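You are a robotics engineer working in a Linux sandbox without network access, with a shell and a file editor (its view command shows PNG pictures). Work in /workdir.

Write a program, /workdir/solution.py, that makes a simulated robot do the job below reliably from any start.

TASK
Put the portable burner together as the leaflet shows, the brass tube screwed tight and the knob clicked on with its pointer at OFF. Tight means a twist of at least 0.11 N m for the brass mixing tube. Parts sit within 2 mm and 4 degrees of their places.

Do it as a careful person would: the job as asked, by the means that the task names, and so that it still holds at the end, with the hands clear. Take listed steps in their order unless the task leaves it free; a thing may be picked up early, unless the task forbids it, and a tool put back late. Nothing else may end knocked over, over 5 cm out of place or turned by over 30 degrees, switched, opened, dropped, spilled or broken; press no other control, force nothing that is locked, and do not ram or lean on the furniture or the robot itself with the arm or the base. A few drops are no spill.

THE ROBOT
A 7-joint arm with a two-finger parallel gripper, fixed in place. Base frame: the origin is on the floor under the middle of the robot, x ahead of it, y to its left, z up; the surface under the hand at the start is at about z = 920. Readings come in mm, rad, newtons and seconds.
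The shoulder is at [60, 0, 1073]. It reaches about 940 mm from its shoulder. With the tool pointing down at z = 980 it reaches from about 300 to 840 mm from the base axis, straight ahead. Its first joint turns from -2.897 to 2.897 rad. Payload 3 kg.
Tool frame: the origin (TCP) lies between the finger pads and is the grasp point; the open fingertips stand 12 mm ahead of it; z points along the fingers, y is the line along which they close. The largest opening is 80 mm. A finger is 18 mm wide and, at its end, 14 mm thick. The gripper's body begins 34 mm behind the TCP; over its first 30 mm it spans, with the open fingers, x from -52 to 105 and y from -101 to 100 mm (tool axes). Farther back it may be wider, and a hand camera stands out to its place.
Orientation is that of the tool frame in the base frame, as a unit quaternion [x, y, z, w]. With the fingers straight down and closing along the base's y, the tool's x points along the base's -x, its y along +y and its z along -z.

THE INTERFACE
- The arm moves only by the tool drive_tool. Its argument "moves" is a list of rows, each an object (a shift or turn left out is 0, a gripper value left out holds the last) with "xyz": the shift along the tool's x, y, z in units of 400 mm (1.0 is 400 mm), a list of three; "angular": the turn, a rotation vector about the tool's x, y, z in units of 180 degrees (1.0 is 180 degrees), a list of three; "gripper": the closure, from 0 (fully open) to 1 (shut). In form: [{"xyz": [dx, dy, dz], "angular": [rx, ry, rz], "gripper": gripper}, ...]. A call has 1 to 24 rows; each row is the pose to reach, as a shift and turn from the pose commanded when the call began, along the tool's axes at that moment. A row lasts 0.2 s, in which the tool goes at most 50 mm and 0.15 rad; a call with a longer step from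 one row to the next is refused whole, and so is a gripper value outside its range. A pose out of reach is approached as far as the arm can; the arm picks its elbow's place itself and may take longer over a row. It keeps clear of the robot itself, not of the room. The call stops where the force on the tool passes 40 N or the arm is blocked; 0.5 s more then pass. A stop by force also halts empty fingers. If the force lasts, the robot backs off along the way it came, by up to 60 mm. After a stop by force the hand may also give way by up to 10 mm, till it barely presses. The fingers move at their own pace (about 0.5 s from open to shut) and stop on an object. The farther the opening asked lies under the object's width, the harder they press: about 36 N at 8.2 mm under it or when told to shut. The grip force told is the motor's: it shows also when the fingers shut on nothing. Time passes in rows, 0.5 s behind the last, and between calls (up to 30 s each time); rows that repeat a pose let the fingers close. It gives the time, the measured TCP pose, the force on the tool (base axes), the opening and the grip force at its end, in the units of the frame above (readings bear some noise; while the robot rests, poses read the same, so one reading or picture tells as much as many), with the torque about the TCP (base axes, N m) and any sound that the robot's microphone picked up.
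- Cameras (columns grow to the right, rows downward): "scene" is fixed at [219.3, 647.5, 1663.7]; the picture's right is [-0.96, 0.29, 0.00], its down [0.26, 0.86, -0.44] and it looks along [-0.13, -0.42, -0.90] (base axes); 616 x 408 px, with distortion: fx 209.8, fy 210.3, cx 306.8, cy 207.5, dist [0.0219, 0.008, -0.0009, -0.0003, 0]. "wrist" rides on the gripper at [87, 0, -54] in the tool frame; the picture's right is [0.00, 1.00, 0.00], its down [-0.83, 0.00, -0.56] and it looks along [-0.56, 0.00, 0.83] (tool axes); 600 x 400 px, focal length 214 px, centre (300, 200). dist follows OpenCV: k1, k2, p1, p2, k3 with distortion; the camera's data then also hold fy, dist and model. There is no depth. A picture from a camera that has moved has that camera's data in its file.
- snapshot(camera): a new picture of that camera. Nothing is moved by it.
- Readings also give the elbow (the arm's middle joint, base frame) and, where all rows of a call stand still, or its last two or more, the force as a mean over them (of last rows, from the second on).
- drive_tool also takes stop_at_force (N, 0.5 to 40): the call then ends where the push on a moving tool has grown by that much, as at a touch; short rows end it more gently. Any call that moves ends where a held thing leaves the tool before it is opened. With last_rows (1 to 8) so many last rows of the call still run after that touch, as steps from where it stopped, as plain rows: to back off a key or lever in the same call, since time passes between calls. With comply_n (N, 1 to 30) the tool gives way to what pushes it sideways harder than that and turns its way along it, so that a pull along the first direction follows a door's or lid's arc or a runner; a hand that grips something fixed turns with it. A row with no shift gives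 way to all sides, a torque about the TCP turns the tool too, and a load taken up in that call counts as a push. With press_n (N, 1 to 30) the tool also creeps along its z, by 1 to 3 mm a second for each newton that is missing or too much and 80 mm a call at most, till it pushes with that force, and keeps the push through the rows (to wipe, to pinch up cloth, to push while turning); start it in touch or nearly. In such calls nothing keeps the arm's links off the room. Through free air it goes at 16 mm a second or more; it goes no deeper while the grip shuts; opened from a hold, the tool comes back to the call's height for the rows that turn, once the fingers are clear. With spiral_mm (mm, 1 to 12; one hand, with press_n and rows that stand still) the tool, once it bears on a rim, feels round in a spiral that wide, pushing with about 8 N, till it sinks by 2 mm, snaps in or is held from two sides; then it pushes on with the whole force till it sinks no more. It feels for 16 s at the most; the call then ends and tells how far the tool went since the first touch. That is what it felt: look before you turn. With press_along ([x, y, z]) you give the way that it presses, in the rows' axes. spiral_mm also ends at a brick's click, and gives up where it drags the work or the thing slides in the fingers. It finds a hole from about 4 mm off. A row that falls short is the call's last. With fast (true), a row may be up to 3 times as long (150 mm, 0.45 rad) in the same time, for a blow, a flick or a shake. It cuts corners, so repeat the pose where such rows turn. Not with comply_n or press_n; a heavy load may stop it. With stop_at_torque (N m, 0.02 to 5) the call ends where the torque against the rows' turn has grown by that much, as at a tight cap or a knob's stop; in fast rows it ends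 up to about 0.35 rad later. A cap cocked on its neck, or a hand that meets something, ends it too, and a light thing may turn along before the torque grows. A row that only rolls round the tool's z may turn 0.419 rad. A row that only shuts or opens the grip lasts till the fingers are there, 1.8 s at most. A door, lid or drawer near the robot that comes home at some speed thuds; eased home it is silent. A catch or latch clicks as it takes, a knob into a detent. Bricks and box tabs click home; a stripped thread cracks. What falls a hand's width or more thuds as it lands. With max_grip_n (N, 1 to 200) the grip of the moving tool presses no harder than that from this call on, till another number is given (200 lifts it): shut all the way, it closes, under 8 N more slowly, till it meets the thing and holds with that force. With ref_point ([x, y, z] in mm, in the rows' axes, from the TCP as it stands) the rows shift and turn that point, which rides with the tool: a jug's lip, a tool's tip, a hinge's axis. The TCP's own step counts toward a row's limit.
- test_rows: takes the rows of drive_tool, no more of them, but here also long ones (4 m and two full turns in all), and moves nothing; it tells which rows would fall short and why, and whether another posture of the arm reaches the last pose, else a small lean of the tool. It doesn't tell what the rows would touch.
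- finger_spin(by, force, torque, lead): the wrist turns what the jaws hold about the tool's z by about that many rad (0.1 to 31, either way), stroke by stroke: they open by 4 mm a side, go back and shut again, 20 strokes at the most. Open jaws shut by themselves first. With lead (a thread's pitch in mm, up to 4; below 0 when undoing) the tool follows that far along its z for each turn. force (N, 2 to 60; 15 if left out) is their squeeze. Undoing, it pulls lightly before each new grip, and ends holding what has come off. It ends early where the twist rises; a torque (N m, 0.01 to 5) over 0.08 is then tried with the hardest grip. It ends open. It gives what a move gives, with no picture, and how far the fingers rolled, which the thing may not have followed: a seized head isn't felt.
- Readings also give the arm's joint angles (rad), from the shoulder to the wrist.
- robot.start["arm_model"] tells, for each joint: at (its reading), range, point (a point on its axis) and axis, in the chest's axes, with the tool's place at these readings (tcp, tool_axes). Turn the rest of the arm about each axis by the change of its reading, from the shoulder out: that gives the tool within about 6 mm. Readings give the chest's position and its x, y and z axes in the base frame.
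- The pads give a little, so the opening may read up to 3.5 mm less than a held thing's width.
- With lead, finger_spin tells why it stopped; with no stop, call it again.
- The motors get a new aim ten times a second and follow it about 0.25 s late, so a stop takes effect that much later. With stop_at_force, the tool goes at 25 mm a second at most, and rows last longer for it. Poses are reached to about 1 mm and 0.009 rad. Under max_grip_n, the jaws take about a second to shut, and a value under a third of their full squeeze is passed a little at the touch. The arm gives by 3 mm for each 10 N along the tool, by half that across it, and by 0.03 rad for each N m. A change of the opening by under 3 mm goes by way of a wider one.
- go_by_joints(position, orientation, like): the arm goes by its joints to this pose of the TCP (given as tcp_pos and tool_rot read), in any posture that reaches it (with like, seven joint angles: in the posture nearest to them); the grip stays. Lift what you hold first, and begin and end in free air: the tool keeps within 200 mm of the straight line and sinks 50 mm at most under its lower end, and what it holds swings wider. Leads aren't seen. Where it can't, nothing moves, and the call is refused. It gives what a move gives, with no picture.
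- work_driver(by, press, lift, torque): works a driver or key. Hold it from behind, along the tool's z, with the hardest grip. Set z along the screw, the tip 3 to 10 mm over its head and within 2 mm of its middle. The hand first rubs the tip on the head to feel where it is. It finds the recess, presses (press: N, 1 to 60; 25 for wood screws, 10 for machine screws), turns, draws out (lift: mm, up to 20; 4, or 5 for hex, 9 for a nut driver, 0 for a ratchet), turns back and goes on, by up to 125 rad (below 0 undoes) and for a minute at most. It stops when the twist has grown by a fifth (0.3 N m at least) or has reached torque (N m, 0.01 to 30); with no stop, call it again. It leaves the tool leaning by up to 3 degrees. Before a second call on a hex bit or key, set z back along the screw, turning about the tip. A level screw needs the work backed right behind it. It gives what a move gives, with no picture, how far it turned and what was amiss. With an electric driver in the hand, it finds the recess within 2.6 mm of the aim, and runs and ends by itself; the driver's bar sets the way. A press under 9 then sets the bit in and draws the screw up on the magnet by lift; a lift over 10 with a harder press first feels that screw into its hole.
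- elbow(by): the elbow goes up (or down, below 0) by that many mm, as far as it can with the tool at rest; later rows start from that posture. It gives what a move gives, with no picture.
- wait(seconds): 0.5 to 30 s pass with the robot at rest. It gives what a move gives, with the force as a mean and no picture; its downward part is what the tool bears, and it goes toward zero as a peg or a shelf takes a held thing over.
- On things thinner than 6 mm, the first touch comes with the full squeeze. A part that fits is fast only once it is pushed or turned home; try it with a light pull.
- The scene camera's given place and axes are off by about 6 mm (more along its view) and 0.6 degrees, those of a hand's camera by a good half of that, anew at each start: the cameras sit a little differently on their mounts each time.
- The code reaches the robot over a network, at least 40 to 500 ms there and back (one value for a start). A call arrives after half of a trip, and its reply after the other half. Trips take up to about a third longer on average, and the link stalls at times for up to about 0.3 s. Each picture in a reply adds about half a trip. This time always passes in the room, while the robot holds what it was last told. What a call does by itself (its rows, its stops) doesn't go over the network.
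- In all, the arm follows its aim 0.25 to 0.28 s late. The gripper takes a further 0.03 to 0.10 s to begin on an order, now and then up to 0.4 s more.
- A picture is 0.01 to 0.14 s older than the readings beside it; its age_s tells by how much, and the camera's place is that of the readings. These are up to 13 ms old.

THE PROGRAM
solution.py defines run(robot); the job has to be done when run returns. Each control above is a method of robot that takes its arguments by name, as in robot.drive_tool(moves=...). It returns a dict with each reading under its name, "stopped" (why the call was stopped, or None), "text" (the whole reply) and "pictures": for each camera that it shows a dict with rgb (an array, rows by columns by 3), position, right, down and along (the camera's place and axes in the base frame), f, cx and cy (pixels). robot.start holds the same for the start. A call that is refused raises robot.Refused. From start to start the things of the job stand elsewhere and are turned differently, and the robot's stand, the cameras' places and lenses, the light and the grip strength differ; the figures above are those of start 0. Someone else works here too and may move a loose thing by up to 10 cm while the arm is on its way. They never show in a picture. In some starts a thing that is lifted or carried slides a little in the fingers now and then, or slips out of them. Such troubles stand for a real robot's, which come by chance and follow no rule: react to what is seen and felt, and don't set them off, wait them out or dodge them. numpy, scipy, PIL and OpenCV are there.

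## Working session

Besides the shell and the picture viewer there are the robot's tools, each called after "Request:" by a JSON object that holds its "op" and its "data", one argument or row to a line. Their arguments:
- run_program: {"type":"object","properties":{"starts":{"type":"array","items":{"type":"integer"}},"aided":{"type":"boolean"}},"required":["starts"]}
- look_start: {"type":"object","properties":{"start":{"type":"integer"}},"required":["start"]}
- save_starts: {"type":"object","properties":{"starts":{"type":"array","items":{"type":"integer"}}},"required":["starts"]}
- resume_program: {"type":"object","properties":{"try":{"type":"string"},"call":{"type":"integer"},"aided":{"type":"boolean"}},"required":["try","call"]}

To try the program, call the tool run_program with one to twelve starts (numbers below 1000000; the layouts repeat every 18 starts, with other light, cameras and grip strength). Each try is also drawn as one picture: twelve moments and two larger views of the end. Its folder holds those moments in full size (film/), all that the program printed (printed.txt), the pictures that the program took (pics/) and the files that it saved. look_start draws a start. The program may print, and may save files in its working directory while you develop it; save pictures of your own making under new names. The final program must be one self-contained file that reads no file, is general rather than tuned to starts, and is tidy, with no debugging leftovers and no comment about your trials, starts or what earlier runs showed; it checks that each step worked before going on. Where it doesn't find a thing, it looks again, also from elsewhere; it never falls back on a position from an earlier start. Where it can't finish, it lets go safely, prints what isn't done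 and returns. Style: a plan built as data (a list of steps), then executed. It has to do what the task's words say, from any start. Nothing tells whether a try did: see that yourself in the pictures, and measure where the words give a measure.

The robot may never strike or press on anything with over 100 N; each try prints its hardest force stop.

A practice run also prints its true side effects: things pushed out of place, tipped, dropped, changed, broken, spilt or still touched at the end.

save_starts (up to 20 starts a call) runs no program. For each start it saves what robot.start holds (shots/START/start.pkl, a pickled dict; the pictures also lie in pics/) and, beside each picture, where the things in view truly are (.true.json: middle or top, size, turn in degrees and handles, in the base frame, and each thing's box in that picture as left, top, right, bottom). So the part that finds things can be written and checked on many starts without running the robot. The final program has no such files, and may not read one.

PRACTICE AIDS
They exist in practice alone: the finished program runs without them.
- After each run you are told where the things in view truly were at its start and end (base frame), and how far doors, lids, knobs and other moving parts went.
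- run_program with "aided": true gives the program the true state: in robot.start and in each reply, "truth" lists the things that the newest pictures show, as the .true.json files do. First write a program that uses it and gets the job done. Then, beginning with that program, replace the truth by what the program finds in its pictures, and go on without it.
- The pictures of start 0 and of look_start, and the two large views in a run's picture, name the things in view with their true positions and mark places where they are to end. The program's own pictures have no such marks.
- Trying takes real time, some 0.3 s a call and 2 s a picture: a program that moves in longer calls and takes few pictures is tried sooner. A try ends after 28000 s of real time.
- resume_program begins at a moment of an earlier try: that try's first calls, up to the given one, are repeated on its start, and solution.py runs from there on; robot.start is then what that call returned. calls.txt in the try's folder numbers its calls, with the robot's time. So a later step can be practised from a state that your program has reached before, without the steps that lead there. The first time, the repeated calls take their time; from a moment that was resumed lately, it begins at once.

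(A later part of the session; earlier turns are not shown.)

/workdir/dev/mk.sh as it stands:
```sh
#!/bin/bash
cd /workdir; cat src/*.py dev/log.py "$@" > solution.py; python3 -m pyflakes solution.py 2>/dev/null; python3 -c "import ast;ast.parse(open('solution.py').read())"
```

```bash
cd /workdir; for r in 023_start0 023_start21 023_start2 023_start11; do echo "#### $r"; awk '/===== gas knob/{f=1} f' runs/$r/log.txt | grep -E "draw_up|click_on|heard|hold|grasp|SEATED|TWIST|SETB|let_go" | cut -c1-170; done
```

```text
#### 023_start0
    grasp cost 9.1 lean 0 wrist 7 width 35  cpu 19
 25   67.6 drive_ draw_up<pick_up n6 {'stop_at_force': 12} p=[ 505.2 -365.3  963.6] F=[ 0.4  0.4 -1.7] gap=34.8 q3=-0.2 
    hold [-0.1 -0.  22.2] lean [-0. -0.] TRUE-me [-0.7 -0.4 -0. ] yaw -1 tilt 0
TWISTED 1
 30   79.2 drive_ set_down<fit_part n14 {'stop_at_force': 4} p=[ 443.3  -60.7 1002.4] F=[ 0.6 -0.1 -2.9] gap=34.8 q3=0.1 heard: snap | stopped in row 10: the force on the
 31   82.1 drive_ press<click_on n10 {'press_n': 11} p=[ 443.4  -60.7 1002.4] F=[-4.8  0.5 11.1] gap=34.8 q3=0.1 
 32   84.0 drive_ open_to<let_go n1  p=[ 443.4  -60.8 1002.4] F=[-0.7  0.   0.4] gap=43.9 q3=0.1 
    SEATED gas knob [0.5 0.5 0. ] r[ 0.   0.  -7.9] share 0.90/93 views 1 TRUE-me [-0.2 -0.2  0. ] yaw -8 tilt 0 cpu 20
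    SEATED gas knob [0.2 0.2 0. ] r[ 0.   0.  -7.6] share 0.88/173 views 2 TRUE-me [-0.3 -0.5  0. ] yaw -8 tilt 0 cpu 21
    SEATED gas knob [-0.1  0.2  0. ] r[ 0.   0.  -7.7] share 0.92/253 views 3 TRUE-me [-0.3 -0.5  0. ] yaw -8 tilt 0 cpu 21
    SEATED gas knob [-0.1  0.3  0. ] r[ 0.   0.  -7.7] share 0.94/330 views 4 TRUE-me [-0.3 -0.3  0. ] yaw -8 tilt 0 cpu 22
SETBACK ("a part doesn't sit right",)
    grasp cost 10.0 lean 0 wrist 38 width 35  cpu 23
 49  117.9 drive_ draw_up<pick_up n6 {'stop_at_force': 12} p=[ 443.9  -60.2 1023.6] F=[-0.6  0.1 -0.1] gap=35.2 q3=0.0 heard: pop
    hold [ 0.2  0.  22.7] lean [0.3 0. ] TRUE-me [-0.6 -0.4  0.1] yaw 1 tilt 0
 54  127.2 drive_ set_down<fit_part n14 {'stop_at_force': 4} p=[ 443.9  -60.2 1002.5] F=[ 0.3 -0.4  0.2] gap=35.2 q3=0.0 heard: snap | stopped in row 11: the force on the
 55  130.0 drive_ press<click_on n10 {'press_n': 11} p=[ 443.9  -60.2 1002.5] F=[-4.1  0.9 12.3] gap=35.2 q3=0.0 
 56  132.4 drive_ open_to<let_go n1  p=[ 443.9  -60.2 1002.5] F=[-0.2  0.   0.7] gap=44.0 q3=0.0 
    SEATED gas knob [0.4 0.4 0. ] r[0.  0.  0.7] share 0.86/94 views 1 TRUE-me [-0.1 -0.4  0. ] yaw 0 tilt 0 cpu 23
    SEATED gas knob [-0.1  0.2  0. ] r[0.  0.  0.7] share 0.97/155 views 2 TRUE-me [-0.1 -0.3  0. ] yaw 0 tilt 0 cpu 24
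#### 023_start21
    grasp cost 10.8 lean 5 wrist -62 width 35  cpu 20
 23   58.6 drive_ draw_up<pick_up n6 {'stop_at_force': 12} p=[734.   91.2 963.8] F=[-0.3 -0.3  0.3] gap=35.0 q3=-0.1 
    hold [ 1.4  0.  23.4] lean [-5.3 -0. ] TRUE-me [-0.2  0.8  0.2] yaw 2 tilt 0
TWISTED -1
 30   71.8 drive_ press<click_on n10 {'press_n': 11} p=[ 334.5  284.8 1003.7] F=[ 3.  -0.3 10.4] gap=34.9 q3=0.2 heard: snap
 31   73.2 drive_ open_to<let_go n1  p=[ 334.5  284.8 1003.7] F=[-0.1  0.3 -0.1] gap=43.8 q3=0.2 
    SEATED gas knob [ 0.3 -0.9  0. ] r[0.  0.  9.1] share 0.79/89 views 1 TRUE-me [ 0.3 -0.1  0. ] yaw 8 tilt 0 cpu 20
    SEATED gas knob [-0.3  0.   0. ] r[0.  0.  9.4] share 0.76/173 views 2 TRUE-me [0.5 0.  0. ] yaw 8 tilt 0 cpu 21
    SEATED gas knob [-0.3  0.1  0. ] r[0.  0.  9.3] share 0.81/248 views 3 TRUE-me [0.5 0.1 0. ] yaw 8 tilt 0 cpu 22
    SEATED gas knob [-0.3  0.1  0. ] r[0.  0.  9.2] share 0.84/329 views 4 TRUE-me [0.4 0.1 0. ] yaw 8 tilt 0 cpu 23
SETBACK ("a part doesn't sit right",)
    grasp cost 10.1 lean 0 wrist 24 width 35  cpu 24
 47  100.6 drive_ open_to<pick_up n1  p=[ 333.8  285.1 1004.2] F=[0.5 0.5 2.4] gap=34.6 q3=-0.1 heard: pop
 48  102.5 drive_ draw_up<pick_up n6 {'stop_at_force': 12} p=[ 333.5  285.1 1024.3] F=[0.  0.5 0.3] gap=34.6 q3=-0.1 
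    hold [-0.3  0.  24.2] lean [-0.  0.] TRUE-me [-0.2  0.3  1.2] yaw -0 tilt 0
 53  110.3 drive_ set_down<fit_part n14 {'stop_at_force': 4} p=[ 334.2  284.8 1003.3] F=[-0.1  0.9 -2.9] gap=34.7 q3=-0.1 heard: snap | stopped in row 12: the force on th
 54  112.9 drive_ press<click_on n10 {'press_n': 11} p=[ 334.2  284.8 1003.3] F=[-2.9 -2.7  9. ] gap=34.6 q3=-0.1 
 55  114.3 drive_ open_to<let_go n1  p=[ 334.2  284.8 1003.3] F=[-0.8  0.   0.2] gap=43.5 q3=-0.1 
    SEATED gas knob [0.  0.5 0. ] r[ 0.   0.  -0.7] share 0.83/96 views 1 TRUE-me [-0.6 -0.4  0. ] yaw 0 tilt 0 cpu 24
    SEATED gas knob [-0.3  0.3  0. ] r[ 0.   0.  -0.1] share 0.92/165 views 2 TRUE-me [-0.2  0.2  0. ] yaw 0 tilt 0 cpu 25
#### 023_start2
    grasp cost 10.7 lean 5 wrist 27 width 35  cpu 20
 23   68.4 drive_ draw_up<pick_up n6 {'stop_at_force': 12} p=[ 490.  -244.2  963.8] F=[ 0.3  0.  -0.4] gap=34.5 q3=-0.1 
    hold [ 1.   0.  24.5] lean [-5.  0.] TRUE-me [-0.2 -0.4  0.2] yaw 1 tilt 0
TWISTED -1
 29   83.2 drive_ press<click_on n10 {'press_n': 11} p=[ 406.8   42.9 1004.6] F=[-6.2  5.1 12. ] gap=34.3 q3=-0.1 heard: snap
 30   85.0 drive_ open_to<let_go n1  p=[ 406.8   42.9 1004.6] F=[ 0.5 -0.1  0.8] gap=43.4 q3=-0.1 
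    SEATED gas knob [-0.4  0.6  0. ] r[0. 0. 7.] share 0.91/96 views 1 TRUE-me [-0.   0.3  0. ] yaw 7 tilt 0 cpu 21
    SEATED gas knob [-0.4  0.5  0. ] r[0.  0.  6.5] share 0.92/180 views 2 TRUE-me [-0.1  0.2  0. ] yaw 7 tilt 0 cpu 21
    SEATED gas knob [-0.4  0.4  0. ] r[0.  0.  6.8] share 0.94/258 views 3 TRUE-me [-0.1  0.2  0. ] yaw 7 tilt 0 cpu 22
    SEATED gas knob [-0.4  0.4  0. ] r[0.  0.  6.7] share 0.93/337 views 4 TRUE-me [-0.1  0.2  0. ] yaw 7 tilt 0 cpu 23
SETBACK ("a part doesn't sit right",)
    grasp cost 10.0 lean 0 wrist 29 width 35  cpu 23
 48  124.0 drive_ draw_up<pick_up n6 {'stop_at_force': 12} p=[ 406.8   43.4 1022.5] F=[-0.2 -0.1  0.1] gap=34.7 q3=0.1 heard: pop
    hold [-0.1  0.  23.4] lean [0.1 0. ] TRUE-me [0.6 0.8 0.4] yaw 0 tilt 0
 53  134.0 drive_ set_down<fit_part n14 {'stop_at_force': 4} p=[ 406.5   43.4 1003.4] F=[-0.8  1.5 -0.1] gap=34.7 q3=0.2 heard: snap | stopped in row 12: the force on the
 54  136.9 drive_ press<click_on n10 {'press_n': 11} p=[ 406.6   43.4 1003.4] F=[-7.5  2.  10. ] gap=34.7 q3=0.2 
 55  138.7 drive_ open_to<let_go n1  p=[ 406.6   43.3 1003.4] F=[ 0.4 -0.1 -0.4] gap=43.9 q3=0.2 
    SEATED gas knob [0.1 0.3 0. ] r[ 0.   0.  -0.1] share 0.85/93 views 1 TRUE-me [0.2 0.4 0. ] yaw 0 tilt 0 cpu 24
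    SEATED gas knob [-0.3  0.3  0. ] r[0. 0. 0.] share 0.98/163 views 2 TRUE-me [-0.   0.4  0. ] yaw 0 tilt 0 cpu 25
#### 023_start11
    grasp cost 9.3 lean 0 wrist 31 width 35  cpu 19
 25   63.2 drive_ draw_up<pick_up n6 {'stop_at_force': 12} p=[ 441.9 -257.1  962.4] F=[-0.2 -0.3 -0.4] gap=34.5 q3=0.0 
    hold [ 0.2  0.  22.4] lean [0.1 0. ] TRUE-me [-0.9 -0.2 -0.2] yaw 0 tilt 0
TWISTED -1
 33   77.1 drive_ press<click_on n10 {'press_n': 11} p=[ 402.7    0.9 1005. ] F=[ 1.5 -5.4  1.8] gap=34.4 q3=0.4 
 34   79.1 drive_ press<click_on n3 {'press_n': 8, 'spiral_mm': 3} p=[ 402.9   -0.2 1001.7] F=[ 2.  -0.5 -1.6] gap=34.2 q3=0.4 the tool went since the first touch: [0.1, 
 35   80.2 drive_ open_to<let_go n1  p=[ 402.9   -0.2 1001.7] F=[-0.1  0.2  0.3] gap=43.3 q3=0.4 
    SEATED gas knob [0.3 0.1 0. ] r[0.  0.  4.4] share 0.83/95 views 1 TRUE-me [-0.4 -0.4  0. ] yaw 5 tilt 0 cpu 20
    SEATED gas knob [0.  0.2 0. ] r[0.  0.  4.3] share 0.86/180 views 2 TRUE-me [-0.1 -0.3  0. ] yaw 5 tilt 0 cpu 20
    SEATED gas knob [-0.2  0.3  0. ] r[0.  0.  4.3] share 0.88/261 views 3 TRUE-me [-0.3 -0.2  0. ] yaw 5 tilt 0 cpu 21
    SEATED gas knob [-0.2  0.3  0. ] r[0.  0.  4.4] share 0.88/340 views 4 TRUE-me [-0.2 -0.2  0. ] yaw 5 tilt 0 cpu 21
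SETBACK ("a part doesn't sit right",)
    grasp cost 10.0 lean 0 wrist 29 width 35  cpu 22
 51  109.1 drive_ draw_up<pick_up n6 {'stop_at_force': 12} p=[ 403.3    0.5 1023.4] F=[ 0.4 -0.3 -0.5] gap=35.2 q3=0.2 heard: pop
    hold [-0.1  0.  23.4] lean [0.1 0. ] TRUE-me [-0.8 -1.   0.7] yaw 0 tilt 0
 56  117.3 drive_ set_down<fit_part n14 {'stop_at_force': 4} p=[ 402.5    0.6 1003.7] F=[ 1.7  0.7 -1.1] gap=35.1 q3=0.2 heard: snap | stopped in row 11: the force on the
 57  120.0 drive_ press<click_on n10 {'press_n': 11} p=[ 402.5    0.7 1003.5] F=[-0.8 -2.5 11.5] gap=35.2 q3=0.2 
 58  121.5 drive_ open_to<let_go n1  p=[ 402.5    0.6 1003.5] F=[ 0.3  0.  -0.6] gap=44.2 q3=0.2 
    SEATED gas knob [0.3 0.7 0. ] r[ 0.   0.  -0.3] share 0.86/95 views 1 TRUE-me [ 0.1 -0.1  0. ] yaw -0 tilt 0 cpu 23
    SEATED gas knob [-0.2  0.2  0. ] r[ 0.   0.  -0.4] share 0.89/163 views 2 TRUE-me [-0.1 -0.1  0. ] yaw -0 tilt 0 cpu 24
```

```bash
cd /workdir && dev/mk.sh
```

```text
(no output)
```

Request:
{"op": "run_program", "data": {
  "starts": [3,4,6,8,9,21,41,50,59,62,63,7],
  "aided": true
}}

```text
start 3: the program ran to its end; ended at 447 s after 212 calls; force stops 0; side effects: none; picture: runs/024_start3/film.png
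truly, at the start (base frame, mm): portable burner case middle [410.0, 350.0, 957.0], turned -49.0 degrees; drip ring middle [213.0, 479.0, 928.0], turned 51.0 degrees; large burner crown middle [72.0, 569.0, 932.0], turned -38.0 degrees; cap ring middle [2.0, 699.0, 927.0], turned 157.0 degrees; small burner crown middle [633.0, 164.0, 934.0], turned -116.0 degrees; small burner cap middle [458.0, 147.0, 927.0], turned 19.0 degrees; wok support finger middle [671.0, 301.0, 974.0], turned 123.0 degrees; wok support finger middle [716.0, 330.0, 974.0], turned 123.0 degrees; wok support finger middle [731.0, 208.0, 974.0], turned -57.0 degrees; wok support finger middle [777.0, 237.0, 974.0], turned -57.0 degrees; brass mixing tube middle [554.0, 153.0, 934.0], turned -2.0 degrees; gas knob middle [734.0, 93.0, 931.0], turned -79.0 degrees
truly, at the end (base frame, mm): portable burner case middle [409.0, 350.0, 957.0], turned -49.0 degrees; drip ring middle [423.0, 362.0, 986.0], turned 38.0 degrees; large burner crown middle [423.0, 362.0, 994.0], turned -84.0 degrees; cap ring middle [424.0, 362.0, 1007.0], turned 108.0 degrees; small burner crown middle [522.0, 262.0, 936.0], turned -51.0 degrees; small burner cap middle [458.0, 147.0, 927.0], turned 19.0 degrees; wok support finger middle [671.0, 301.0, 974.0], turned 123.0 degrees; wok support finger middle [716.0, 330.0, 974.0], turned 123.0 degrees; wok support finger middle [731.0, 208.0, 974.0], turned -57.0 degrees; wok support finger middle [777.0, 237.0, 974.0], turned -57.0 degrees; brass mixing tube middle [423.0, 362.0, 996.0], turned 33.0 degrees; gas knob middle [734.0, 93.0, 931.0], turned -79.0 degrees; finger rest middle [724.0, 269.0, 932.0], turned -57.0 degrees; portable burner leaflet middle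 [824.0, 527.0, 1053.0], turned -39.0 degrees
Trying again: it is not where it was.
Trying again: stopped in row 6: the held thing left the tool.
Trying again: the fingers didn't close on it.
Trying again: stopped in row 12: the held thing left the tool.
Trying again: the fingers didn't close on it.
Trying again: the fingers didn't close on it.
Trying again: it is not where it was.
Trying again: it is not where it was.
Trying again: the fingers didn't close on it.
Stopped: too many attempts have failed. Not fitted: small burner crown, small burner cap, wok support finger, wok support finger, wok support finger, wok support finger, gas knob.

start 4: the program ran to its end; ended at 301 s after 148 calls; force stops 0; side effects: none; picture: runs/024_start4/film.png
truly, at the start (base frame, mm): portable burner case middle [446.0, 456.0, 957.0], turned -45.0 degrees; drip ring middle [295.0, 617.0, 928.0], turned -38.0 degrees; large burner crown middle [110.0, 667.0, 932.0], turned -37.0 degrees; cap ring middle [91.0, 833.0, 927.0], turned -143.0 degrees; small burner crown middle [650.0, 512.0, 934.0], turned -151.0 degrees; small burner cap middle [739.0, 149.0, 927.0], turned -156.0 degrees; wok support finger middle [623.0, 349.0, 974.0], turned 116.0 degrees; wok support finger middle [672.0, 373.0, 974.0], turned 116.0 degrees; wok support finger middle [673.0, 249.0, 974.0], turned -64.0 degrees; wok support finger middle [721.0, 273.0, 974.0], turned -64.0 degrees; brass mixing tube middle [524.0, 249.0, 934.0], turned -156.0 degrees; gas knob middle [676.0, 118.0, 931.0], turned 138.0 degrees; finger rest middle [672.0, 311.0, 932.0], turned -64.0 degrees
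truly, at the end (base frame, mm): portable burner case middle [445.0, 455.0, 957.0], turned -45.0 degrees; drip ring middle [295.0, 617.0, 928.0], turned -38.0 degrees; large burner crown middle [110.0, 667.0, 932.0], turned -37.0 degrees; cap ring middle [91.0, 833.0, 927.0], turned -143.0 degrees; small burner crown middle [650.0, 512.0, 934.0], turned -151.0 degrees; small burner cap middle [739.0, 149.0, 927.0], turned -156.0 degrees; wok support finger middle [623.0, 349.0, 974.0], turned 116.0 degrees; wok support finger middle [672.0, 373.0, 974.0], turned 116.0 degrees; wok support finger middle [673.0, 249.0, 974.0], turned -64.0 degrees; wok support finger middle [721.0, 273.0, 974.0], turned -64.0 degrees; brass mixing tube middle [458.0, 469.0, 1000.0], turned -178.0 degrees; gas knob middle [676.0, 118.0, 931.0], turned 138.0 degrees; finger rest middle [672.0, 311.0, 932.0], turned -64.0 degrees
Trying again: it is caught.
Trying again: it is caught.
Trying again: it is caught.
Trying again: it is caught.
Trying again: it is caught.
Trying again: it is caught.
Trying again: it is caught.
Trying again: it is caught.
Stopped: too many attempts have failed. Not fitted: brass mixing tube, drip ring, large burner crown, cap ring, small burner crown, small burner cap, wok support finger, wok support finger, wok support finger, wok support finger, gas knob.

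start 6: the program ran to its end; ended at 600 s after 243 calls; force stops 0; side effects: none; picture: runs/024_start6/film.png
truly, at the start (base frame, mm): portable burner case middle [581.0, 44.0, 957.0], turned -92.0 degrees; drip ring middle [508.0, 276.0, 928.0], turned -87.0 degrees; large burner crown middle [544.0, 438.0, 932.0], turned 150.0 degrees; cap ring middle [565.0, 653.0, 927.0], turned -104.0 degrees; small burner crown middle [558.0, -363.0, 934.0], turned -11.0 degrees; small burner cap middle [763.0, -261.0, 927.0], turned 153.0 degrees; wok support finger middle [611.0, -156.0, 974.0], turned 88.0 degrees; wok support finger middle [665.0, -159.0, 974.0], turned 88.0 degrees; wok support finger middle [606.0, -267.0, 974.0], turned -92.0 degrees; wok support finger middle [660.0, -270.0, 974.0], turned -92.0 degrees; brass mixing tube middle [458.0, -122.0, 934.0], turned 131.0 degrees; gas knob middle [529.0, -261.0, 931.0], turned -24.0 degrees
truly, at the end (base frame, mm): portable burner case middle [581.0, 44.0, 957.0], turned -92.0 degrees; drip ring middle [600.0, 43.0, 986.0], turned -107.0 degrees; large burner crown middle [599.0, 44.0, 994.0], turned 115.0 degrees; cap ring middle [599.0, 44.0, 1007.0], turned -144.0 degrees; small burner crown middle [600.0, 44.0, 1012.0], turned 124.0 degrees; small burner cap middle [600.0, 43.0, 1028.0], turned 148.0 degrees; wok support finger middle [658.0, 97.0, 1020.0], turned 42.0 degrees; wok support finger middle [653.0, -15.0, 1020.0], turned -47.0 degrees; wok support finger middle [546.0, 102.0, 1020.0], turned 133.0 degrees; wok support finger middle [541.0, -10.0, 1020.0], turned -137.0 degrees; gas knob middle [482.0, 48.0, 991.0], turned -93.0 degrees; finger rest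 middle [635.0, -213.0, 932.0], turned -93.0 degrees
The burner is put together.

start 8: the program ran to its end; ended at 733 s after 299 calls; force stops 0; side effects: none; picture: runs/024_start8/film.png
truly, at the start (base frame, mm): portable burner case middle [574.0, 56.0, 957.0], turned -94.0 degrees; drip ring middle [495.0, 278.0, 928.0], turned -90.0 degrees; large burner crown middle [551.0, 438.0, 932.0], turned 10.0 degrees; cap ring middle [465.0, 570.0, 927.0], turned 92.0 degrees; small burner crown middle [692.0, -121.0, 934.0], turned 99.0 degrees; small burner cap middle [472.0, -338.0, 927.0], turned 88.0 degrees; wok support finger middle [575.0, -169.0, 974.0], turned 92.0 degrees; wok support finger middle [629.0, -167.0, 974.0], turned 92.0 degrees; wok support finger middle [579.0, -280.0, 974.0], turned -88.0 degrees; wok support finger middle [633.0, -278.0, 974.0], turned -88.0 degrees; brass mixing tube middle [514.0, -168.0, 934.0], turned -115.0 degrees; gas knob middle [425.0, -242.0, 931.0], turned -79.0 degrees; finger rest middle [604.0, -224.0, 932.0], turned -88.0 degrees
truly, at the end (base frame, mm): portable burner case middle [574.0, 56.0, 957.0], turned -94.0 degrees; drip ring middle [593.0, 54.0, 986.0], turned -110.0 degrees; large burner crown middle [593.0, 54.0, 994.0], turned -27.0 degrees; cap ring middle [563.0, 215.0, 951.0], turned 40.0 degrees; small burner crown middle [593.0, 55.0, 1012.0], turned 172.0 degrees; small burner cap middle [592.0, 55.0, 1028.0], turned -120.0 degrees; wok support finger middle [653.0, 107.0, 1020.0], turned 41.0 degrees; wok support finger middle [645.0, -4.0, 1020.0], turned -49.0 degrees; wok support finger middle [540.0, 115.0, 1020.0], turned 131.0 degrees;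 wok support finger middle [532.0, 3.0, 1020.0], turned -139.0 degrees; gas knob middle [475.0, 63.0, 991.0], turned -94.0 degrees; finger rest middle [604.0, -224.0, 932.0], turned -88.0 degrees; portable burner leaflet middle [905.0, -147.0, 1053.0], turned -99.0 degrees
Trying again: stopped in row 12: the held thing left the tool.
Trying again: stopped in row 6: the held thing left the tool.
The burner is put together.

start 9: the program ran to its end; ended at 505 s after 230 calls; force stops 0; side effects: none; picture: runs/024_start9/film.png
truly, at the start (base frame, mm): portable burner case middle [585.0, 1.0, 957.0], turned -93.0 degrees; drip ring middle [536.0, 263.0, 928.0], turned -87.0 degrees; large burner crown middle [564.0, 418.0, 932.0], turned -98.0 degrees; cap ring middle [527.0, 623.0, 927.0], turned -16.0 degrees; small burner crown middle [480.0, -229.0, 934.0], turned 70.0 degrees; small burner cap middle [768.0, -288.0, 927.0], turned -9.0 degrees; wok support finger middle [653.0, -200.0, 974.0], turned 90.0 degrees; wok support finger middle [707.0, -200.0, 974.0], turned 90.0 degrees; wok support finger middle [653.0, -310.0, 974.0], turned -90.0 degrees; wok support finger middle [707.0, -310.0, 974.0], turned -90.0 degrees; brass mixing tube middle [530.0, -177.0, 934.0], turned 157.0 degrees; gas knob middle [597.0, -243.0, 931.0], turned -69.0 degrees
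truly, at the end (base frame, mm): portable burner case middle [584.0, 1.0, 957.0], turned -93.0 degrees; drip ring middle [603.0, 0.0, 986.0], turned -106.0 degrees; large burner crown middle [603.0, 0.0, 994.0], turned -138.0 degrees; cap ring middle [603.0, 0.0, 1007.0], turned -71.0 degrees; small burner crown middle [603.0, -1.0, 1012.0], turned 85.0 degrees; small burner cap middle [604.0, 0.0, 1028.0], turned 51.0 degrees; wok support finger middle [663.0, 53.0, 1020.0], turned 42.0 degrees; wok support finger middle [656.0, -60.0, 1020.0], turned -48.0 degrees; wok support finger middle [550.0, 59.0, 1020.0], turned 132.0 degrees; wok support finger middle [545.0, -53.0, 1020.0], turned -138.0 degrees; gas knob middle [486.0, 6.0, 991.0], turned -93.0 degrees; finger rest middle [680.0, -255.0, 932.0], turned -90.0 degrees; portable burner leaflet middle [930.0, -214.0, 1053.0], turned -88.0 degrees
The burner is put together.

start 21: the program ran to its end; ended at 514 s after 254 calls; force stops 0; side effects: none; picture: runs/024_start21/film.png
truly, at the start (base frame, mm): portable burner case middle [410.0, 350.0, 957.0], turned -49.0 degrees; drip ring middle [214.0, 479.0, 928.0], turned 51.0 degrees; large burner crown middle [72.0, 569.0, 932.0], turned -38.0 degrees; cap ring middle [2.0, 699.0, 927.0], turned 157.0 degrees; small burner crown middle [633.0, 164.0, 934.0], turned -116.0 degrees; small burner cap middle [458.0, 147.0, 927.0], turned 19.0 degrees; wok support finger middle [671.0, 300.0, 974.0], turned 123.0 degrees; wok support finger middle [716.0, 330.0, 974.0], turned 123.0 degrees; wok support finger middle [731.0, 207.0, 974.0], turned -57.0 degrees; wok support finger middle [777.0, 237.0, 974.0], turned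 -57.0 degrees; brass mixing tube middle [554.0, 152.0, 934.0], turned -2.0 degrees; gas knob middle [734.0, 93.0, 931.0], turned -79.0 degrees
truly, at the end (base frame, mm): portable burner case middle [409.0, 350.0, 957.0], turned -49.0 degrees; drip ring middle [423.0, 362.0, 986.0], turned 42.0 degrees; large burner crown middle [424.0, 362.0, 994.0], turned -83.0 degrees; cap ring middle [424.0, 362.0, 1007.0], turned 108.0 degrees; small burner crown middle [423.0, 362.0, 1012.0], turned -86.0 degrees; small burner cap middle [424.0, 362.0, 1028.0], turned 9.0 degrees; wok support finger middle [502.0, 356.0, 1020.0], turned -4.0 degrees; wok support finger middle [344.0, 368.0, 1020.0], turned 176.0 degrees; wok support finger middle [418.0, 283.0, 1020.0], turned -94.0 degrees; wok support finger middle [429.0, 441.0, 1020.0], turned 86.0 degrees; gas knob middle [334.0, 285.0, 991.0], turned -49.0 degrees; finger rest middle [724.0, 269.0, 932.0], turned -57.0 degrees
The burner is put together.

start 41: the program ran to its end; ended at 531 s after 211 calls; force stops 0; side effects: none; picture: runs/024_start41/film.png
truly, at the start (base frame, mm): portable burner case middle [601.0, 0.0, 957.0], turned -90.0 degrees; drip ring middle [547.0, 224.0, 928.0], turned -98.0 degrees; large burner crown middle [560.0, 399.0, 932.0], turned -76.0 degrees; cap ring middle [619.0, 545.0, 927.0], turned 145.0 degrees; small burner crown middle [609.0, -344.0, 934.0], turned -76.0 degrees; small burner cap middle [595.0, -208.0, 927.0], turned -105.0 degrees; wok support finger middle [732.0, -211.0, 974.0], turned 83.0 degrees; wok support finger middle [785.0, -217.0, 974.0], turned 83.0 degrees; wok support finger middle [719.0, -321.0, 974.0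], turned -97.0 degrees; wok support finger middle [773.0, -327.0, 974.0], turned -97.0 degrees; brass mixing tube middle [483.0, -180.0, 934.0], turned -135.0 degrees; gas knob middle [662.0, -281.0, 931.0], turned 3.0 degrees
truly, at the end (base frame, mm): portable burner case middle [601.0, 0.0, 957.0], turned -90.0 degrees; drip ring middle [620.0, -1.0, 986.0], turned -108.0 degrees; large burner crown middle [619.0, 0.0, 994.0], turned -111.0 degrees; cap ring middle [620.0, 0.0, 1007.0], turned 98.0 degrees; small burner crown middle [620.0, -1.0, 1012.0], turned -43.0 degrees; small burner cap middle [620.0, -1.0, 1028.0], turned -130.0 degrees; wok support finger middle [730.0, -225.0, 950.0], turned 83.0 degrees; wok support finger middle [785.0, -217.0, 974.0], turned 83.0 degrees; wok support finger middle [563.0, -57.0, 1020.0], turned -135.0 degrees; wok support finger middle [773.0, -327.0, 974.0], turned -97.0 degrees; gas knob middle [662.0, -281.0, 931.0], turned 3.0 degrees; middle pan support middle [904.0, 595.0, 951.0], turned -90.0 degrees
Trying again: stopped in row 6: the held thing left the tool.
Stopped: the wok support finger is not to be seen. Not fitted: wok support finger, wok support finger, wok support finger, gas knob.

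start 50: the program ran to its end; ended at 701 s after 312 calls; force stops 0; side effects: none; picture: runs/024_start50/film.png
truly, at the start (base frame, mm): portable burner case middle [451.0, 0.0, 957.0], turned -90.0 degrees; drip ring middle [365.0, 244.0, 928.0], turned -9.0 degrees; large burner crown middle [386.0, 429.0, 932.0], turned -105.0 degrees; cap ring middle [432.0, 593.0, 927.0], turned 5.0 degrees; small burner crown middle [337.0, -256.0, 934.0], turned 168.0 degrees; small burner cap middle [442.0, -173.0, 927.0], turned 110.0 degrees; wok support finger middle [538.0, -244.0, 974.0], turned 116.0 degrees; wok support finger middle [586.0, -220.0, 974.0], turned 116.0 degrees; wok support finger middle [587.0, -343.0, 974.0], turned -64.0 degrees; wok support finger middle [636.0, -319.0, 974.0], turned -64.0 degrees; brass mixing tube middle [366.0, -162.0, 934.0], turned -13.0 degrees; gas knob middle [407.0, -330.0, 931.0], turned -84.0 degrees; left pan support middle [783.0, 300.0, 951.0], turned -90.0 degrees
truly, at the end (base frame, mm): portable burner case middle [450.0, 1.0, 957.0], turned -90.0 degrees; drip ring middle [469.0, 1.0, 986.0], turned -74.0 degrees; large burner crown middle [469.0, 0.0, 994.0], turned -159.0 degrees; cap ring middle [469.0, 1.0, 1007.0], turned -50.0 degrees; small burner crown middle [469.0, 0.0, 1012.0], turned -148.0 degrees; small burner cap middle [470.0, 0.0, 1028.0], turned 40.0 degrees; wok support finger middle [413.0, -56.0, 1020.0], turned -135.0 degrees; wok support finger middle [413.0, 57.0, 1020.0], turned 135.0 degrees; wok support finger middle [526.0, -55.0, 1020.0], turned -45.0 degrees; wok support finger middle [526.0, 57.0, 1020.0], turned 45.0 degrees; gas knob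 middle [351.0, 0.0, 991.0], turned -90.0 degrees; finger rest middle [587.0, -282.0, 932.0], turned -63.0 degrees
Trying again: stopped in row 6: the held thing left the tool.
The burner is put together.

start 59: the program ran to its end; ended at 562 s after 271 calls; force stops 0; side effects: none; picture: runs/024_start59/film.png
truly, at the start (base frame, mm): portable burner case middle [601.0, 0.0, 957.0], turned -90.0 degrees; drip ring middle [547.0, 225.0, 928.0], turned -98.0 degrees; large burner crown middle [559.0, 399.0, 932.0], turned -76.0 degrees; cap ring middle [619.0, 545.0, 927.0], turned 145.0 degrees; small burner crown middle [610.0, -344.0, 934.0], turned -76.0 degrees; small burner cap middle [595.0, -208.0, 927.0], turned -105.0 degrees; wok support finger middle [732.0, -211.0, 974.0], turned 83.0 degrees; wok support finger middle [786.0, -217.0, 974.0], turned 83.0 degrees; wok support finger middle [719.0, -321.0, 974.0], turned -97.0 degrees; wok support finger middle [773.0, -327.0, 974.0], turned -97.0 degrees; brass mixing tube middle [483.0, -180.0, 934.0], turned -135.0 degrees; gas knob middle [662.0, -281.0, 931.0], turned 3.0 degrees
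truly, at the end (base frame, mm): portable burner case middle [601.0, 0.0, 957.0], turned -90.0 degrees; drip ring middle [620.0, 0.0, 986.0], turned -108.0 degrees; large burner crown middle [620.0, 1.0, 994.0], turned -111.0 degrees; cap ring middle [620.0, 0.0, 1007.0], turned 93.0 degrees; small burner crown middle [619.0, 0.0, 1012.0], turned -45.0 degrees; small burner cap middle [618.0, 0.0, 1028.0], turned -129.0 degrees; wok support finger middle [564.0, 57.0, 1020.0], turned 135.0 degrees; wok support finger middle [676.0, -56.0, 1020.0], turned -45.0 degrees; wok support finger middle [564.0, -56.0, 1020.0], turned -135.0 degrees; wok support finger middle [676.0, 55.0, 1020.0], turned 45.0 degrees; gas knob middle [502.0, 0.0, 991.0], turned -90.0 degrees; finger rest middle [752.0, -269.0, 932.0], turned -97.0 degrees
Trying again: stopped in row 5: the held thing left the tool.
The burner is put together.

start 62: the program ran to its end; ended at 553 s after 282 calls; force stops 0; side effects: none; picture: runs/024_start62/film.png
truly, at the start (base frame, mm): portable burner case middle [574.0, 56.0, 957.0], turned -94.0 degrees; drip ring middle [495.0, 278.0, 928.0], turned -90.0 degrees; large burner crown middle [551.0, 438.0, 932.0], turned 10.0 degrees; cap ring middle [465.0, 570.0, 927.0], turned 92.0 degrees; small burner crown middle [692.0, -121.0, 934.0], turned 99.0 degrees; small burner cap middle [472.0, -338.0, 927.0], turned 88.0 degrees; wok support finger middle [575.0, -169.0, 974.0], turned 92.0 degrees; wok support finger middle [629.0, -167.0, 974.0], turned 92.0 degrees; wok support finger middle [579.0, -280.0, 974.0], turned -88.0 degrees; wok support finger middle [633.0, -278.0, 974.0], turned -88.0 degrees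; brass mixing tube middle [514.0, -168.0, 934.0], turned -115.0 degrees; gas knob middle [425.0, -242.0, 931.0], turned -79.0 degrees
truly, at the end (base frame, mm): portable burner case middle [574.0, 57.0, 957.0], turned -94.0 degrees; drip ring middle [592.0, 56.0, 986.0], turned -110.0 degrees; large burner crown middle [593.0, 55.0, 994.0], turned -25.0 degrees; cap ring middle [593.0, 54.0, 1007.0], turned 43.0 degrees; small burner crown middle [593.0, 56.0, 1012.0], turned 69.0 degrees; small burner cap middle [593.0, 57.0, 1028.0], turned -118.0 degrees; wok support finger middle [653.0, 108.0, 1020.0], turned 41.0 degrees; wok support finger middle [646.0, -4.0, 1020.0], turned -49.0 degrees; wok support finger middle [540.0, 115.0, 1020.0], turned 131.0 degrees; wok support finger middle [534.0, 3.0, 1020.0], turned -139.0 degrees; gas knob middle [475.0, 63.0, 991.0], turned -93.0 degrees; finger rest middle [604.0, -224.0, 932.0], turned -88.0 degrees; portable burner leaflet middle [905.0, -147.0, 1053.0], turned -99.0 degrees
Trying again: stopped in row 6: the held thing left the tool.
The burner is put together.

start 63: the program ran to its end; ended at 549 s after 259 calls; force stops 0; side effects: none; picture: runs/024_start63/film.png
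truly, at the start (base frame, mm): portable burner case middle [585.0, 1.0, 957.0], turned -93.0 degrees; drip ring middle [536.0, 263.0, 928.0], turned -87.0 degrees; large burner crown middle [564.0, 418.0, 932.0], turned -98.0 degrees; cap ring middle [528.0, 623.0, 927.0], turned -16.0 degrees; small burner crown middle [480.0, -230.0, 934.0], turned 70.0 degrees; small burner cap middle [768.0, -288.0, 927.0], turned -9.0 degrees; wok support finger middle [653.0, -200.0, 974.0], turned 90.0 degrees; wok support finger middle [707.0, -200.0, 974.0], turned 90.0 degrees; wok support finger middle [653.0, -311.0, 974.0], turned -90.0 degrees; wok support finger middle [707.0, -311.0, 974.0], turned -90.0 degrees; brass mixing tube middle [530.0, -177.0, 934.0], turned 157.0 degrees; gas knob middle [597.0, -243.0, 931.0], turned -69.0 degrees
truly, at the end (base frame, mm): portable burner case middle [584.0, 1.0, 957.0], turned -93.0 degrees; drip ring middle [604.0, 0.0, 986.0], turned -107.0 degrees; large burner crown middle [604.0, 0.0, 994.0], turned -138.0 degrees; cap ring middle [604.0, 0.0, 1007.0], turned -70.0 degrees; small burner crown middle [603.0, -1.0, 1012.0], turned 86.0 degrees; small burner cap middle [604.0, 0.0, 1028.0], turned 51.0 degrees; wok support finger middle [662.0, 53.0, 1020.0], turned 42.0 degrees; wok support finger middle [656.0, -60.0, 1020.0], turned -48.0 degrees; wok support finger middle [550.0, 58.0, 1020.0], turned 132.0 degrees; wok support finger middle [545.0, -54.0, 1020.0], turned -138.0 degrees; gas knob middle [486.0, 6.0, 991.0], turned -93.0 degrees; finger rest middle [680.0, -255.0, 932.0], turned -90.0 degrees; portable burner leaflet middle [930.0, -214.0, 1053.0], turned -88.0 degrees
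Trying again: stopped in row 7: the held thing left the tool.
The burner is put together.

start 7: the program ran to its end; ended at 570 s after 266 calls; force stops 0; side effects: none; picture: runs/024_start7/film.png
truly, at the start (base frame, mm): portable burner case middle [520.0, -3.0, 957.0], turned -88.0 degrees; drip ring middle [457.0, 234.0, 928.0], turned -14.0 degrees; large burner crown middle [400.0, 410.0, 932.0], turned -12.0 degrees; cap ring middle [478.0, 558.0, 927.0], turned -150.0 degrees; small burner crown middle [698.0, -82.0, 934.0], turned 155.0 degrees; small burner cap middle [704.0, -297.0, 927.0], turned -62.0 degrees; wok support finger middle [517.0, -203.0, 974.0], turned 102.0 degrees; wok support finger middle [570.0, -192.0, 974.0], turned 102.0 degrees; wok support finger middle [541.0, -312.0, 974.0], turned -78.0 degrees; wok support finger middle [593.0, -300.0, 974.0], turned -78.0 degrees; brass mixing tube middle [461.0, -187.0, 934.0], turned -100.0 degrees; gas knob middle [448.0, -277.0, 931.0], turned 123.0 degrees; finger rest middle [555.0, -252.0, 932.0], turned -78.0 degrees
truly, at the end (base frame, mm): portable burner case middle [520.0, -3.0, 957.0], turned -88.0 degrees; drip ring middle [539.0, -2.0, 986.0], turned -59.0 degrees; large burner crown middle [539.0, -3.0, 994.0], turned -62.0 degrees; cap ring middle [538.0, -2.0, 1007.0], turned 156.0 degrees; small burner crown middle [539.0, -3.0, 1012.0], turned -175.0 degrees; small burner cap middle [539.0, -3.0, 1028.0], turned 3.0 degrees; wok support finger middle [592.0, 55.0, 1020.0], turned 47.0 degrees; wok support finger middle [597.0, -57.0, 1020.0], turned -43.0 degrees; wok support finger middle [480.0, 52.0, 1020.0], turned 137.0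 degrees; wok support finger middle [483.0, -61.0, 1020.0], turned -133.0 degrees; gas knob middle [421.0, -6.0, 991.0], turned -89.0 degrees; finger rest middle [555.0, -252.0, 932.0], turned -78.0 degrees; portable burner leaflet middle [854.0, -201.0, 1053.0], turned -89.0 degrees
Trying again: stopped in row 9: the held thing left the tool.
The burner is put together.
```

```bash
cd /workdir; echo "### 4"; awk '/===== brass/{n++} n>=1 && n<=2' runs/024_start4/log.txt | cut -c1-210 | head -70
```

```text
### 4
===== brass mixing tube
 16   58.1 drive_ travel<approach n18  p=[ 527.7  249.7 1111.5] F=[-1.1  0.2  0.1] gap=38.1 q3=-0.0 
 17 look approach<pick_up
    judge finger rest [672.8 312. ] moved 0.6 share 0.84/496 TRUE-me [-0.8 -1.   0. ] yaw -1 tilt 0
    judge brass mixing tube [524.3 250.4] moved 0.6 share 0.78/55 TRUE-me [-0.3 -1.4  0. ] yaw -111 tilt 0
    judge gas knob [676.3 118.5] moved 0.0 share 0.00/0 TRUE-me [-0.3 -0.5  0. ] yaw -26 tilt 0
    grasp cost 21.6 lean 0 wrist 72 width 21.4  cpu 23
 18   61.1 drive_ pick_up<fit_part n7  p=[522.4 250.2 984.2] F=[-0.1 -0.1 -0.5] gap=38.1 q3=-0.0 
 19 look pick_up<fit_part
    judge brass mixing tube [524.4 250.9] moved 1.2 share 0.82/84 TRUE-me [-0.4 -1.9  0. ] yaw -111 tilt 0
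 20   63.7 drive_ pick_up<fit_part n5  p=[524.4 253.3 962.6] F=[ 0.6 -0.3  0. ] gap=38.1 q3=-0.0 
 21   66.0 drive_ pick_up<fit_part n7 {'stop_at_force': 6} p=[523.6 250.1 943.6] F=[ 0.2 -0.1 -0.4] gap=38.1 q3=-0.0 
 22   67.4 drive_ settle<pick_up n2  p=[524.4 250.8 944. ] F=[ 0.1 -0.7  0.3] gap=38.1 q3=-0.0 
 23   68.7 drive_ open_to<pick_up n1  p=[523.9 251.1 943.8] F=[-0.1 -0.3  0.7] gap=21.0 q3=-0.0 
 24   70.9 drive_ draw_up<pick_up n6 {'stop_at_force': 12} p=[524.  251.4 964.5] F=[ 1.1  0.  -1.1] gap=21.0 q3=-0.0 
 25   73.4 drive_ travel<bring_over n5  p=[ 524.5  251.8 1040.4] F=[ 0.5  0.7 -0.9] gap=21.0 q3=0.0 
 26   76.0 drive_ travel<bring_over n9  p=[ 456.9  470.8 1048. ] F=[-1.3 -0.7 -0.7] gap=20.9 q3=0.1 
 27 look bring_over<set_down
    hold [ 0.3  0.  23.8] lean [-0.1  0. ] TRUE-me [-0.4 -1.6 -5.5] yaw 105 tilt 0
    judge case [459.4 469.8] moved 0.5 share 0.96/212 TRUE-me [ 0.  -0.4  0. ] yaw 0 tilt 0
 28   79.2 drive_ set_down<fit_part n8 {'stop_at_force': 4} p=[ 461.9  468.9 1021.5] F=[ 0.4 -0.2  1.6] gap=20.9 q3=0.1 
 29   80.5 drive_ settle<set_down n2  p=[ 459.   470.  1022.2] F=[ 1.4 -0.3 -0.5] gap=20.9 q3=0.1 
 30   82.5 drive_ set_down<fit_part n14 {'stop_at_force': 4} p=[ 458.9  470.4 1015.7] F=[-0.1 -0.3 -0.7] gap=20.9 q3=0.1 stopped in row 5: the force on the tool changed by as much as was asked; the commanded po
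    miss [-0.6  0.4  9.9] turn [0.2 0.2 0.2]
 31   85.0 drive_ press<set_down n8 {'press_n': 7} p=[ 458.9  470.4 1015.7] F=[1.4 1.6 6.4] gap=20.9 q3=0.1 
    miss [-0.6  0.3  9.9] turn [ 0.1  0.1 -0.3]
 32   89.6 drive_ press<set_down n3 {'press_n': 7, 'spiral_mm': 3} p=[ 458.9  470.4 1015.6] F=[-0.3  1.2 -0.1] gap=20.9 q3=0.1 the tool went since the first touch: [0.0, 0.0, 0.0] | stopped in row 3: it sank an
    miss [-0.6  0.5  9.8] turn [ 0.5  0.1 -0.6]
 33   91.1 drive_ draw_up<set_down n5 {'stop_at_force': 12} p=[ 458.9  470.4 1015.3] F=[ 0.2  0.7 -3.6] gap=20.9 q3=0.1 stopped in row 3: the force on the tool changed by as much as was asked; the commanded pos
 34   92.6 drive_ open_to<let_go n1  p=[ 459.   470.6 1016.1] F=[ 1.  -0.2  0.9] gap=30.8 q3=0.1 
SETBACK ('it is caught',)
===== brass mixing tube
 35   95.6 drive_ travel<approach n4  p=[ 457.9  470.6 1065. ] F=[0.2 0.1 0.5] gap=30.8 q3=0.1 
 36   97.3 drive_ travel<approach n4  p=[ 456.2  470.  1111.5] F=[-0.4  0.7  0.3] gap=30.8 q3=0.1 
 37 look approach<pick_up
    MOVED brass mixing tube [457.0, 469.0, 1033.0] -> [459.0, 469.0, 1000.0] yaw -165.0 -166.0 tilt 0
    judge case [459.1 469.3] moved 0.6 share 0.98/274 TRUE-me [-0.7 -0.9  0. ] yaw 0 tilt 0
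    judge small burner crown [650.3 512.8] moved 0.6 share 0.94/53 TRUE-me [-0.3 -0.8  0. ] yaw -106 tilt 0
    judge brass mixing tube [459.  468.2] moved 2.1 share 0.73/74 TRUE-me [ 0.   0.8 -5.8] yaw 105 tilt 0
    grasp cost 22.5 lean 0 wrist 40 width 21.4  cpu 25
 38   99.8 drive_ pick_up<fit_part n4  p=[ 463.2  469.1 1054.5] F=[-0.5  0.3  0.4] gap=30.8 q3=0.1 
 39 look pick_up<fit_part
    judge brass mixing tube [459.3 469.7] moved 0.7 share 0.40/81 TRUE-me [-0.3 -0.7 -5.8] yaw 105 tilt 0
 40  102.3 drive_ pick_up<fit_part n5  p=[ 458.6  469.3 1036. ] F=[ 0.5 -0.6  0.1] gap=30.8 q3=0.1 
 41  104.6 drive_ pick_up<fit_part n7 {'stop_at_force': 6} p=[ 459.6  469.5 1016.4] F=[-0.1 -0.3  0.6] gap=30.8 q3=0.1 
 42  105.9 drive_ open_to<pick_up n1  p=[ 459.3  469.4 1016.6] F=[ 0.2 -0.7 -0.2] gap=20.7 q3=0.1 
 43  108.1 drive_ draw_up<pick_up n6 {'stop_at_force': 12} p=[ 460.3  469.1 1035.8] F=[-0.3 -0.3 -0.2] gap=20.7 q3=0.1 
 44  109.7 drive_ travel<bring_over n2  p=[ 460.3  469.  1040.2] F=[ 0.3  0.5 -0.2] gap=20.7 q3=0.1 
 45  111.0 drive_ travel<bring_over n2  p=[ 458.6  469.1 1047.2] F=[ 0.3  0.5 -0.8] gap=20.7 q3=0.1 
 46 look bring_over<set_down
    hold [-0.2  0.  24.8] lean [0.2 0. ] TRUE-me [ 0.3 -0.6 -6.3] yaw 105 tilt 1
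    judge case [459.1 469.6] moved 0.4 share 0.95/215 TRUE-me [-0.7 -1.1  0. ] yaw -0 tilt 0
 47  114.0 drive_ set_down<fit_part n7 {'stop_at_force': 4} p=[ 456.9  470.7 1024.6] F=[-0.1 -0.3 -1.2] gap=20.7 q3=0.2 
 48  115.3 drive_ settle<set_down n2  p=[ 459.2  468.9 1023. ] F=[ 1.   0.3 -0.7] gap=20.7 q3=0.1 
 49  117.4 drive_ set_down<fit_part n14 {'stop_at_force': 4} p=[ 459.2  469.3 1016.4] F=[-0.4 -0.2 -0.2] gap=20.7 q3=0.2 stopped in row 6: the force on the tool changed by as much as was asked; the commanded po
    miss [ 0.1 -0.1  9.6] turn [-0.   0.1 -0. ]
 50  119.8 drive_ press<set_down n8 {'press_n': 7} p=[ 459.3  469.3 1016.4] F=[-3.3  0.7  5.2] gap=20.7 q3=0.2 
    miss [ 0.2 -0.1  9.6] turn [ 0.1  0.1 -0. ]
 51  124.8 drive_ press<set_down n3 {'press_n': 7, 'spiral_mm': 3} p=[ 459.2  469.2 1016.3] F=[-1.5  1.4  0.1] gap=20.7 q3=0.2 the tool went since the first touch: [0.0, -0.1, 0.0] | stopped in row 3: it sank a
    miss [0.2 0.  9.5] turn [ 0.5 -0.2 -0. ]
 52  126.4 drive_ draw_up<set_down n6 {'stop_at_force': 12} p=[ 459.2  469.  1015.9] F=[ 1.5  1.  -3.1] gap=21.1 q3=0.2 stopped in row 3: the force on the tool changed by as much as was asked; the commanded pos
 53  127.7 drive_ open_to<let_go n1  p=[ 459.2  469.2 1017. ] F=[-0.6  0.2  0.4] gap=30.8 q3=0.2 
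SETBACK ('it is caught',)
```

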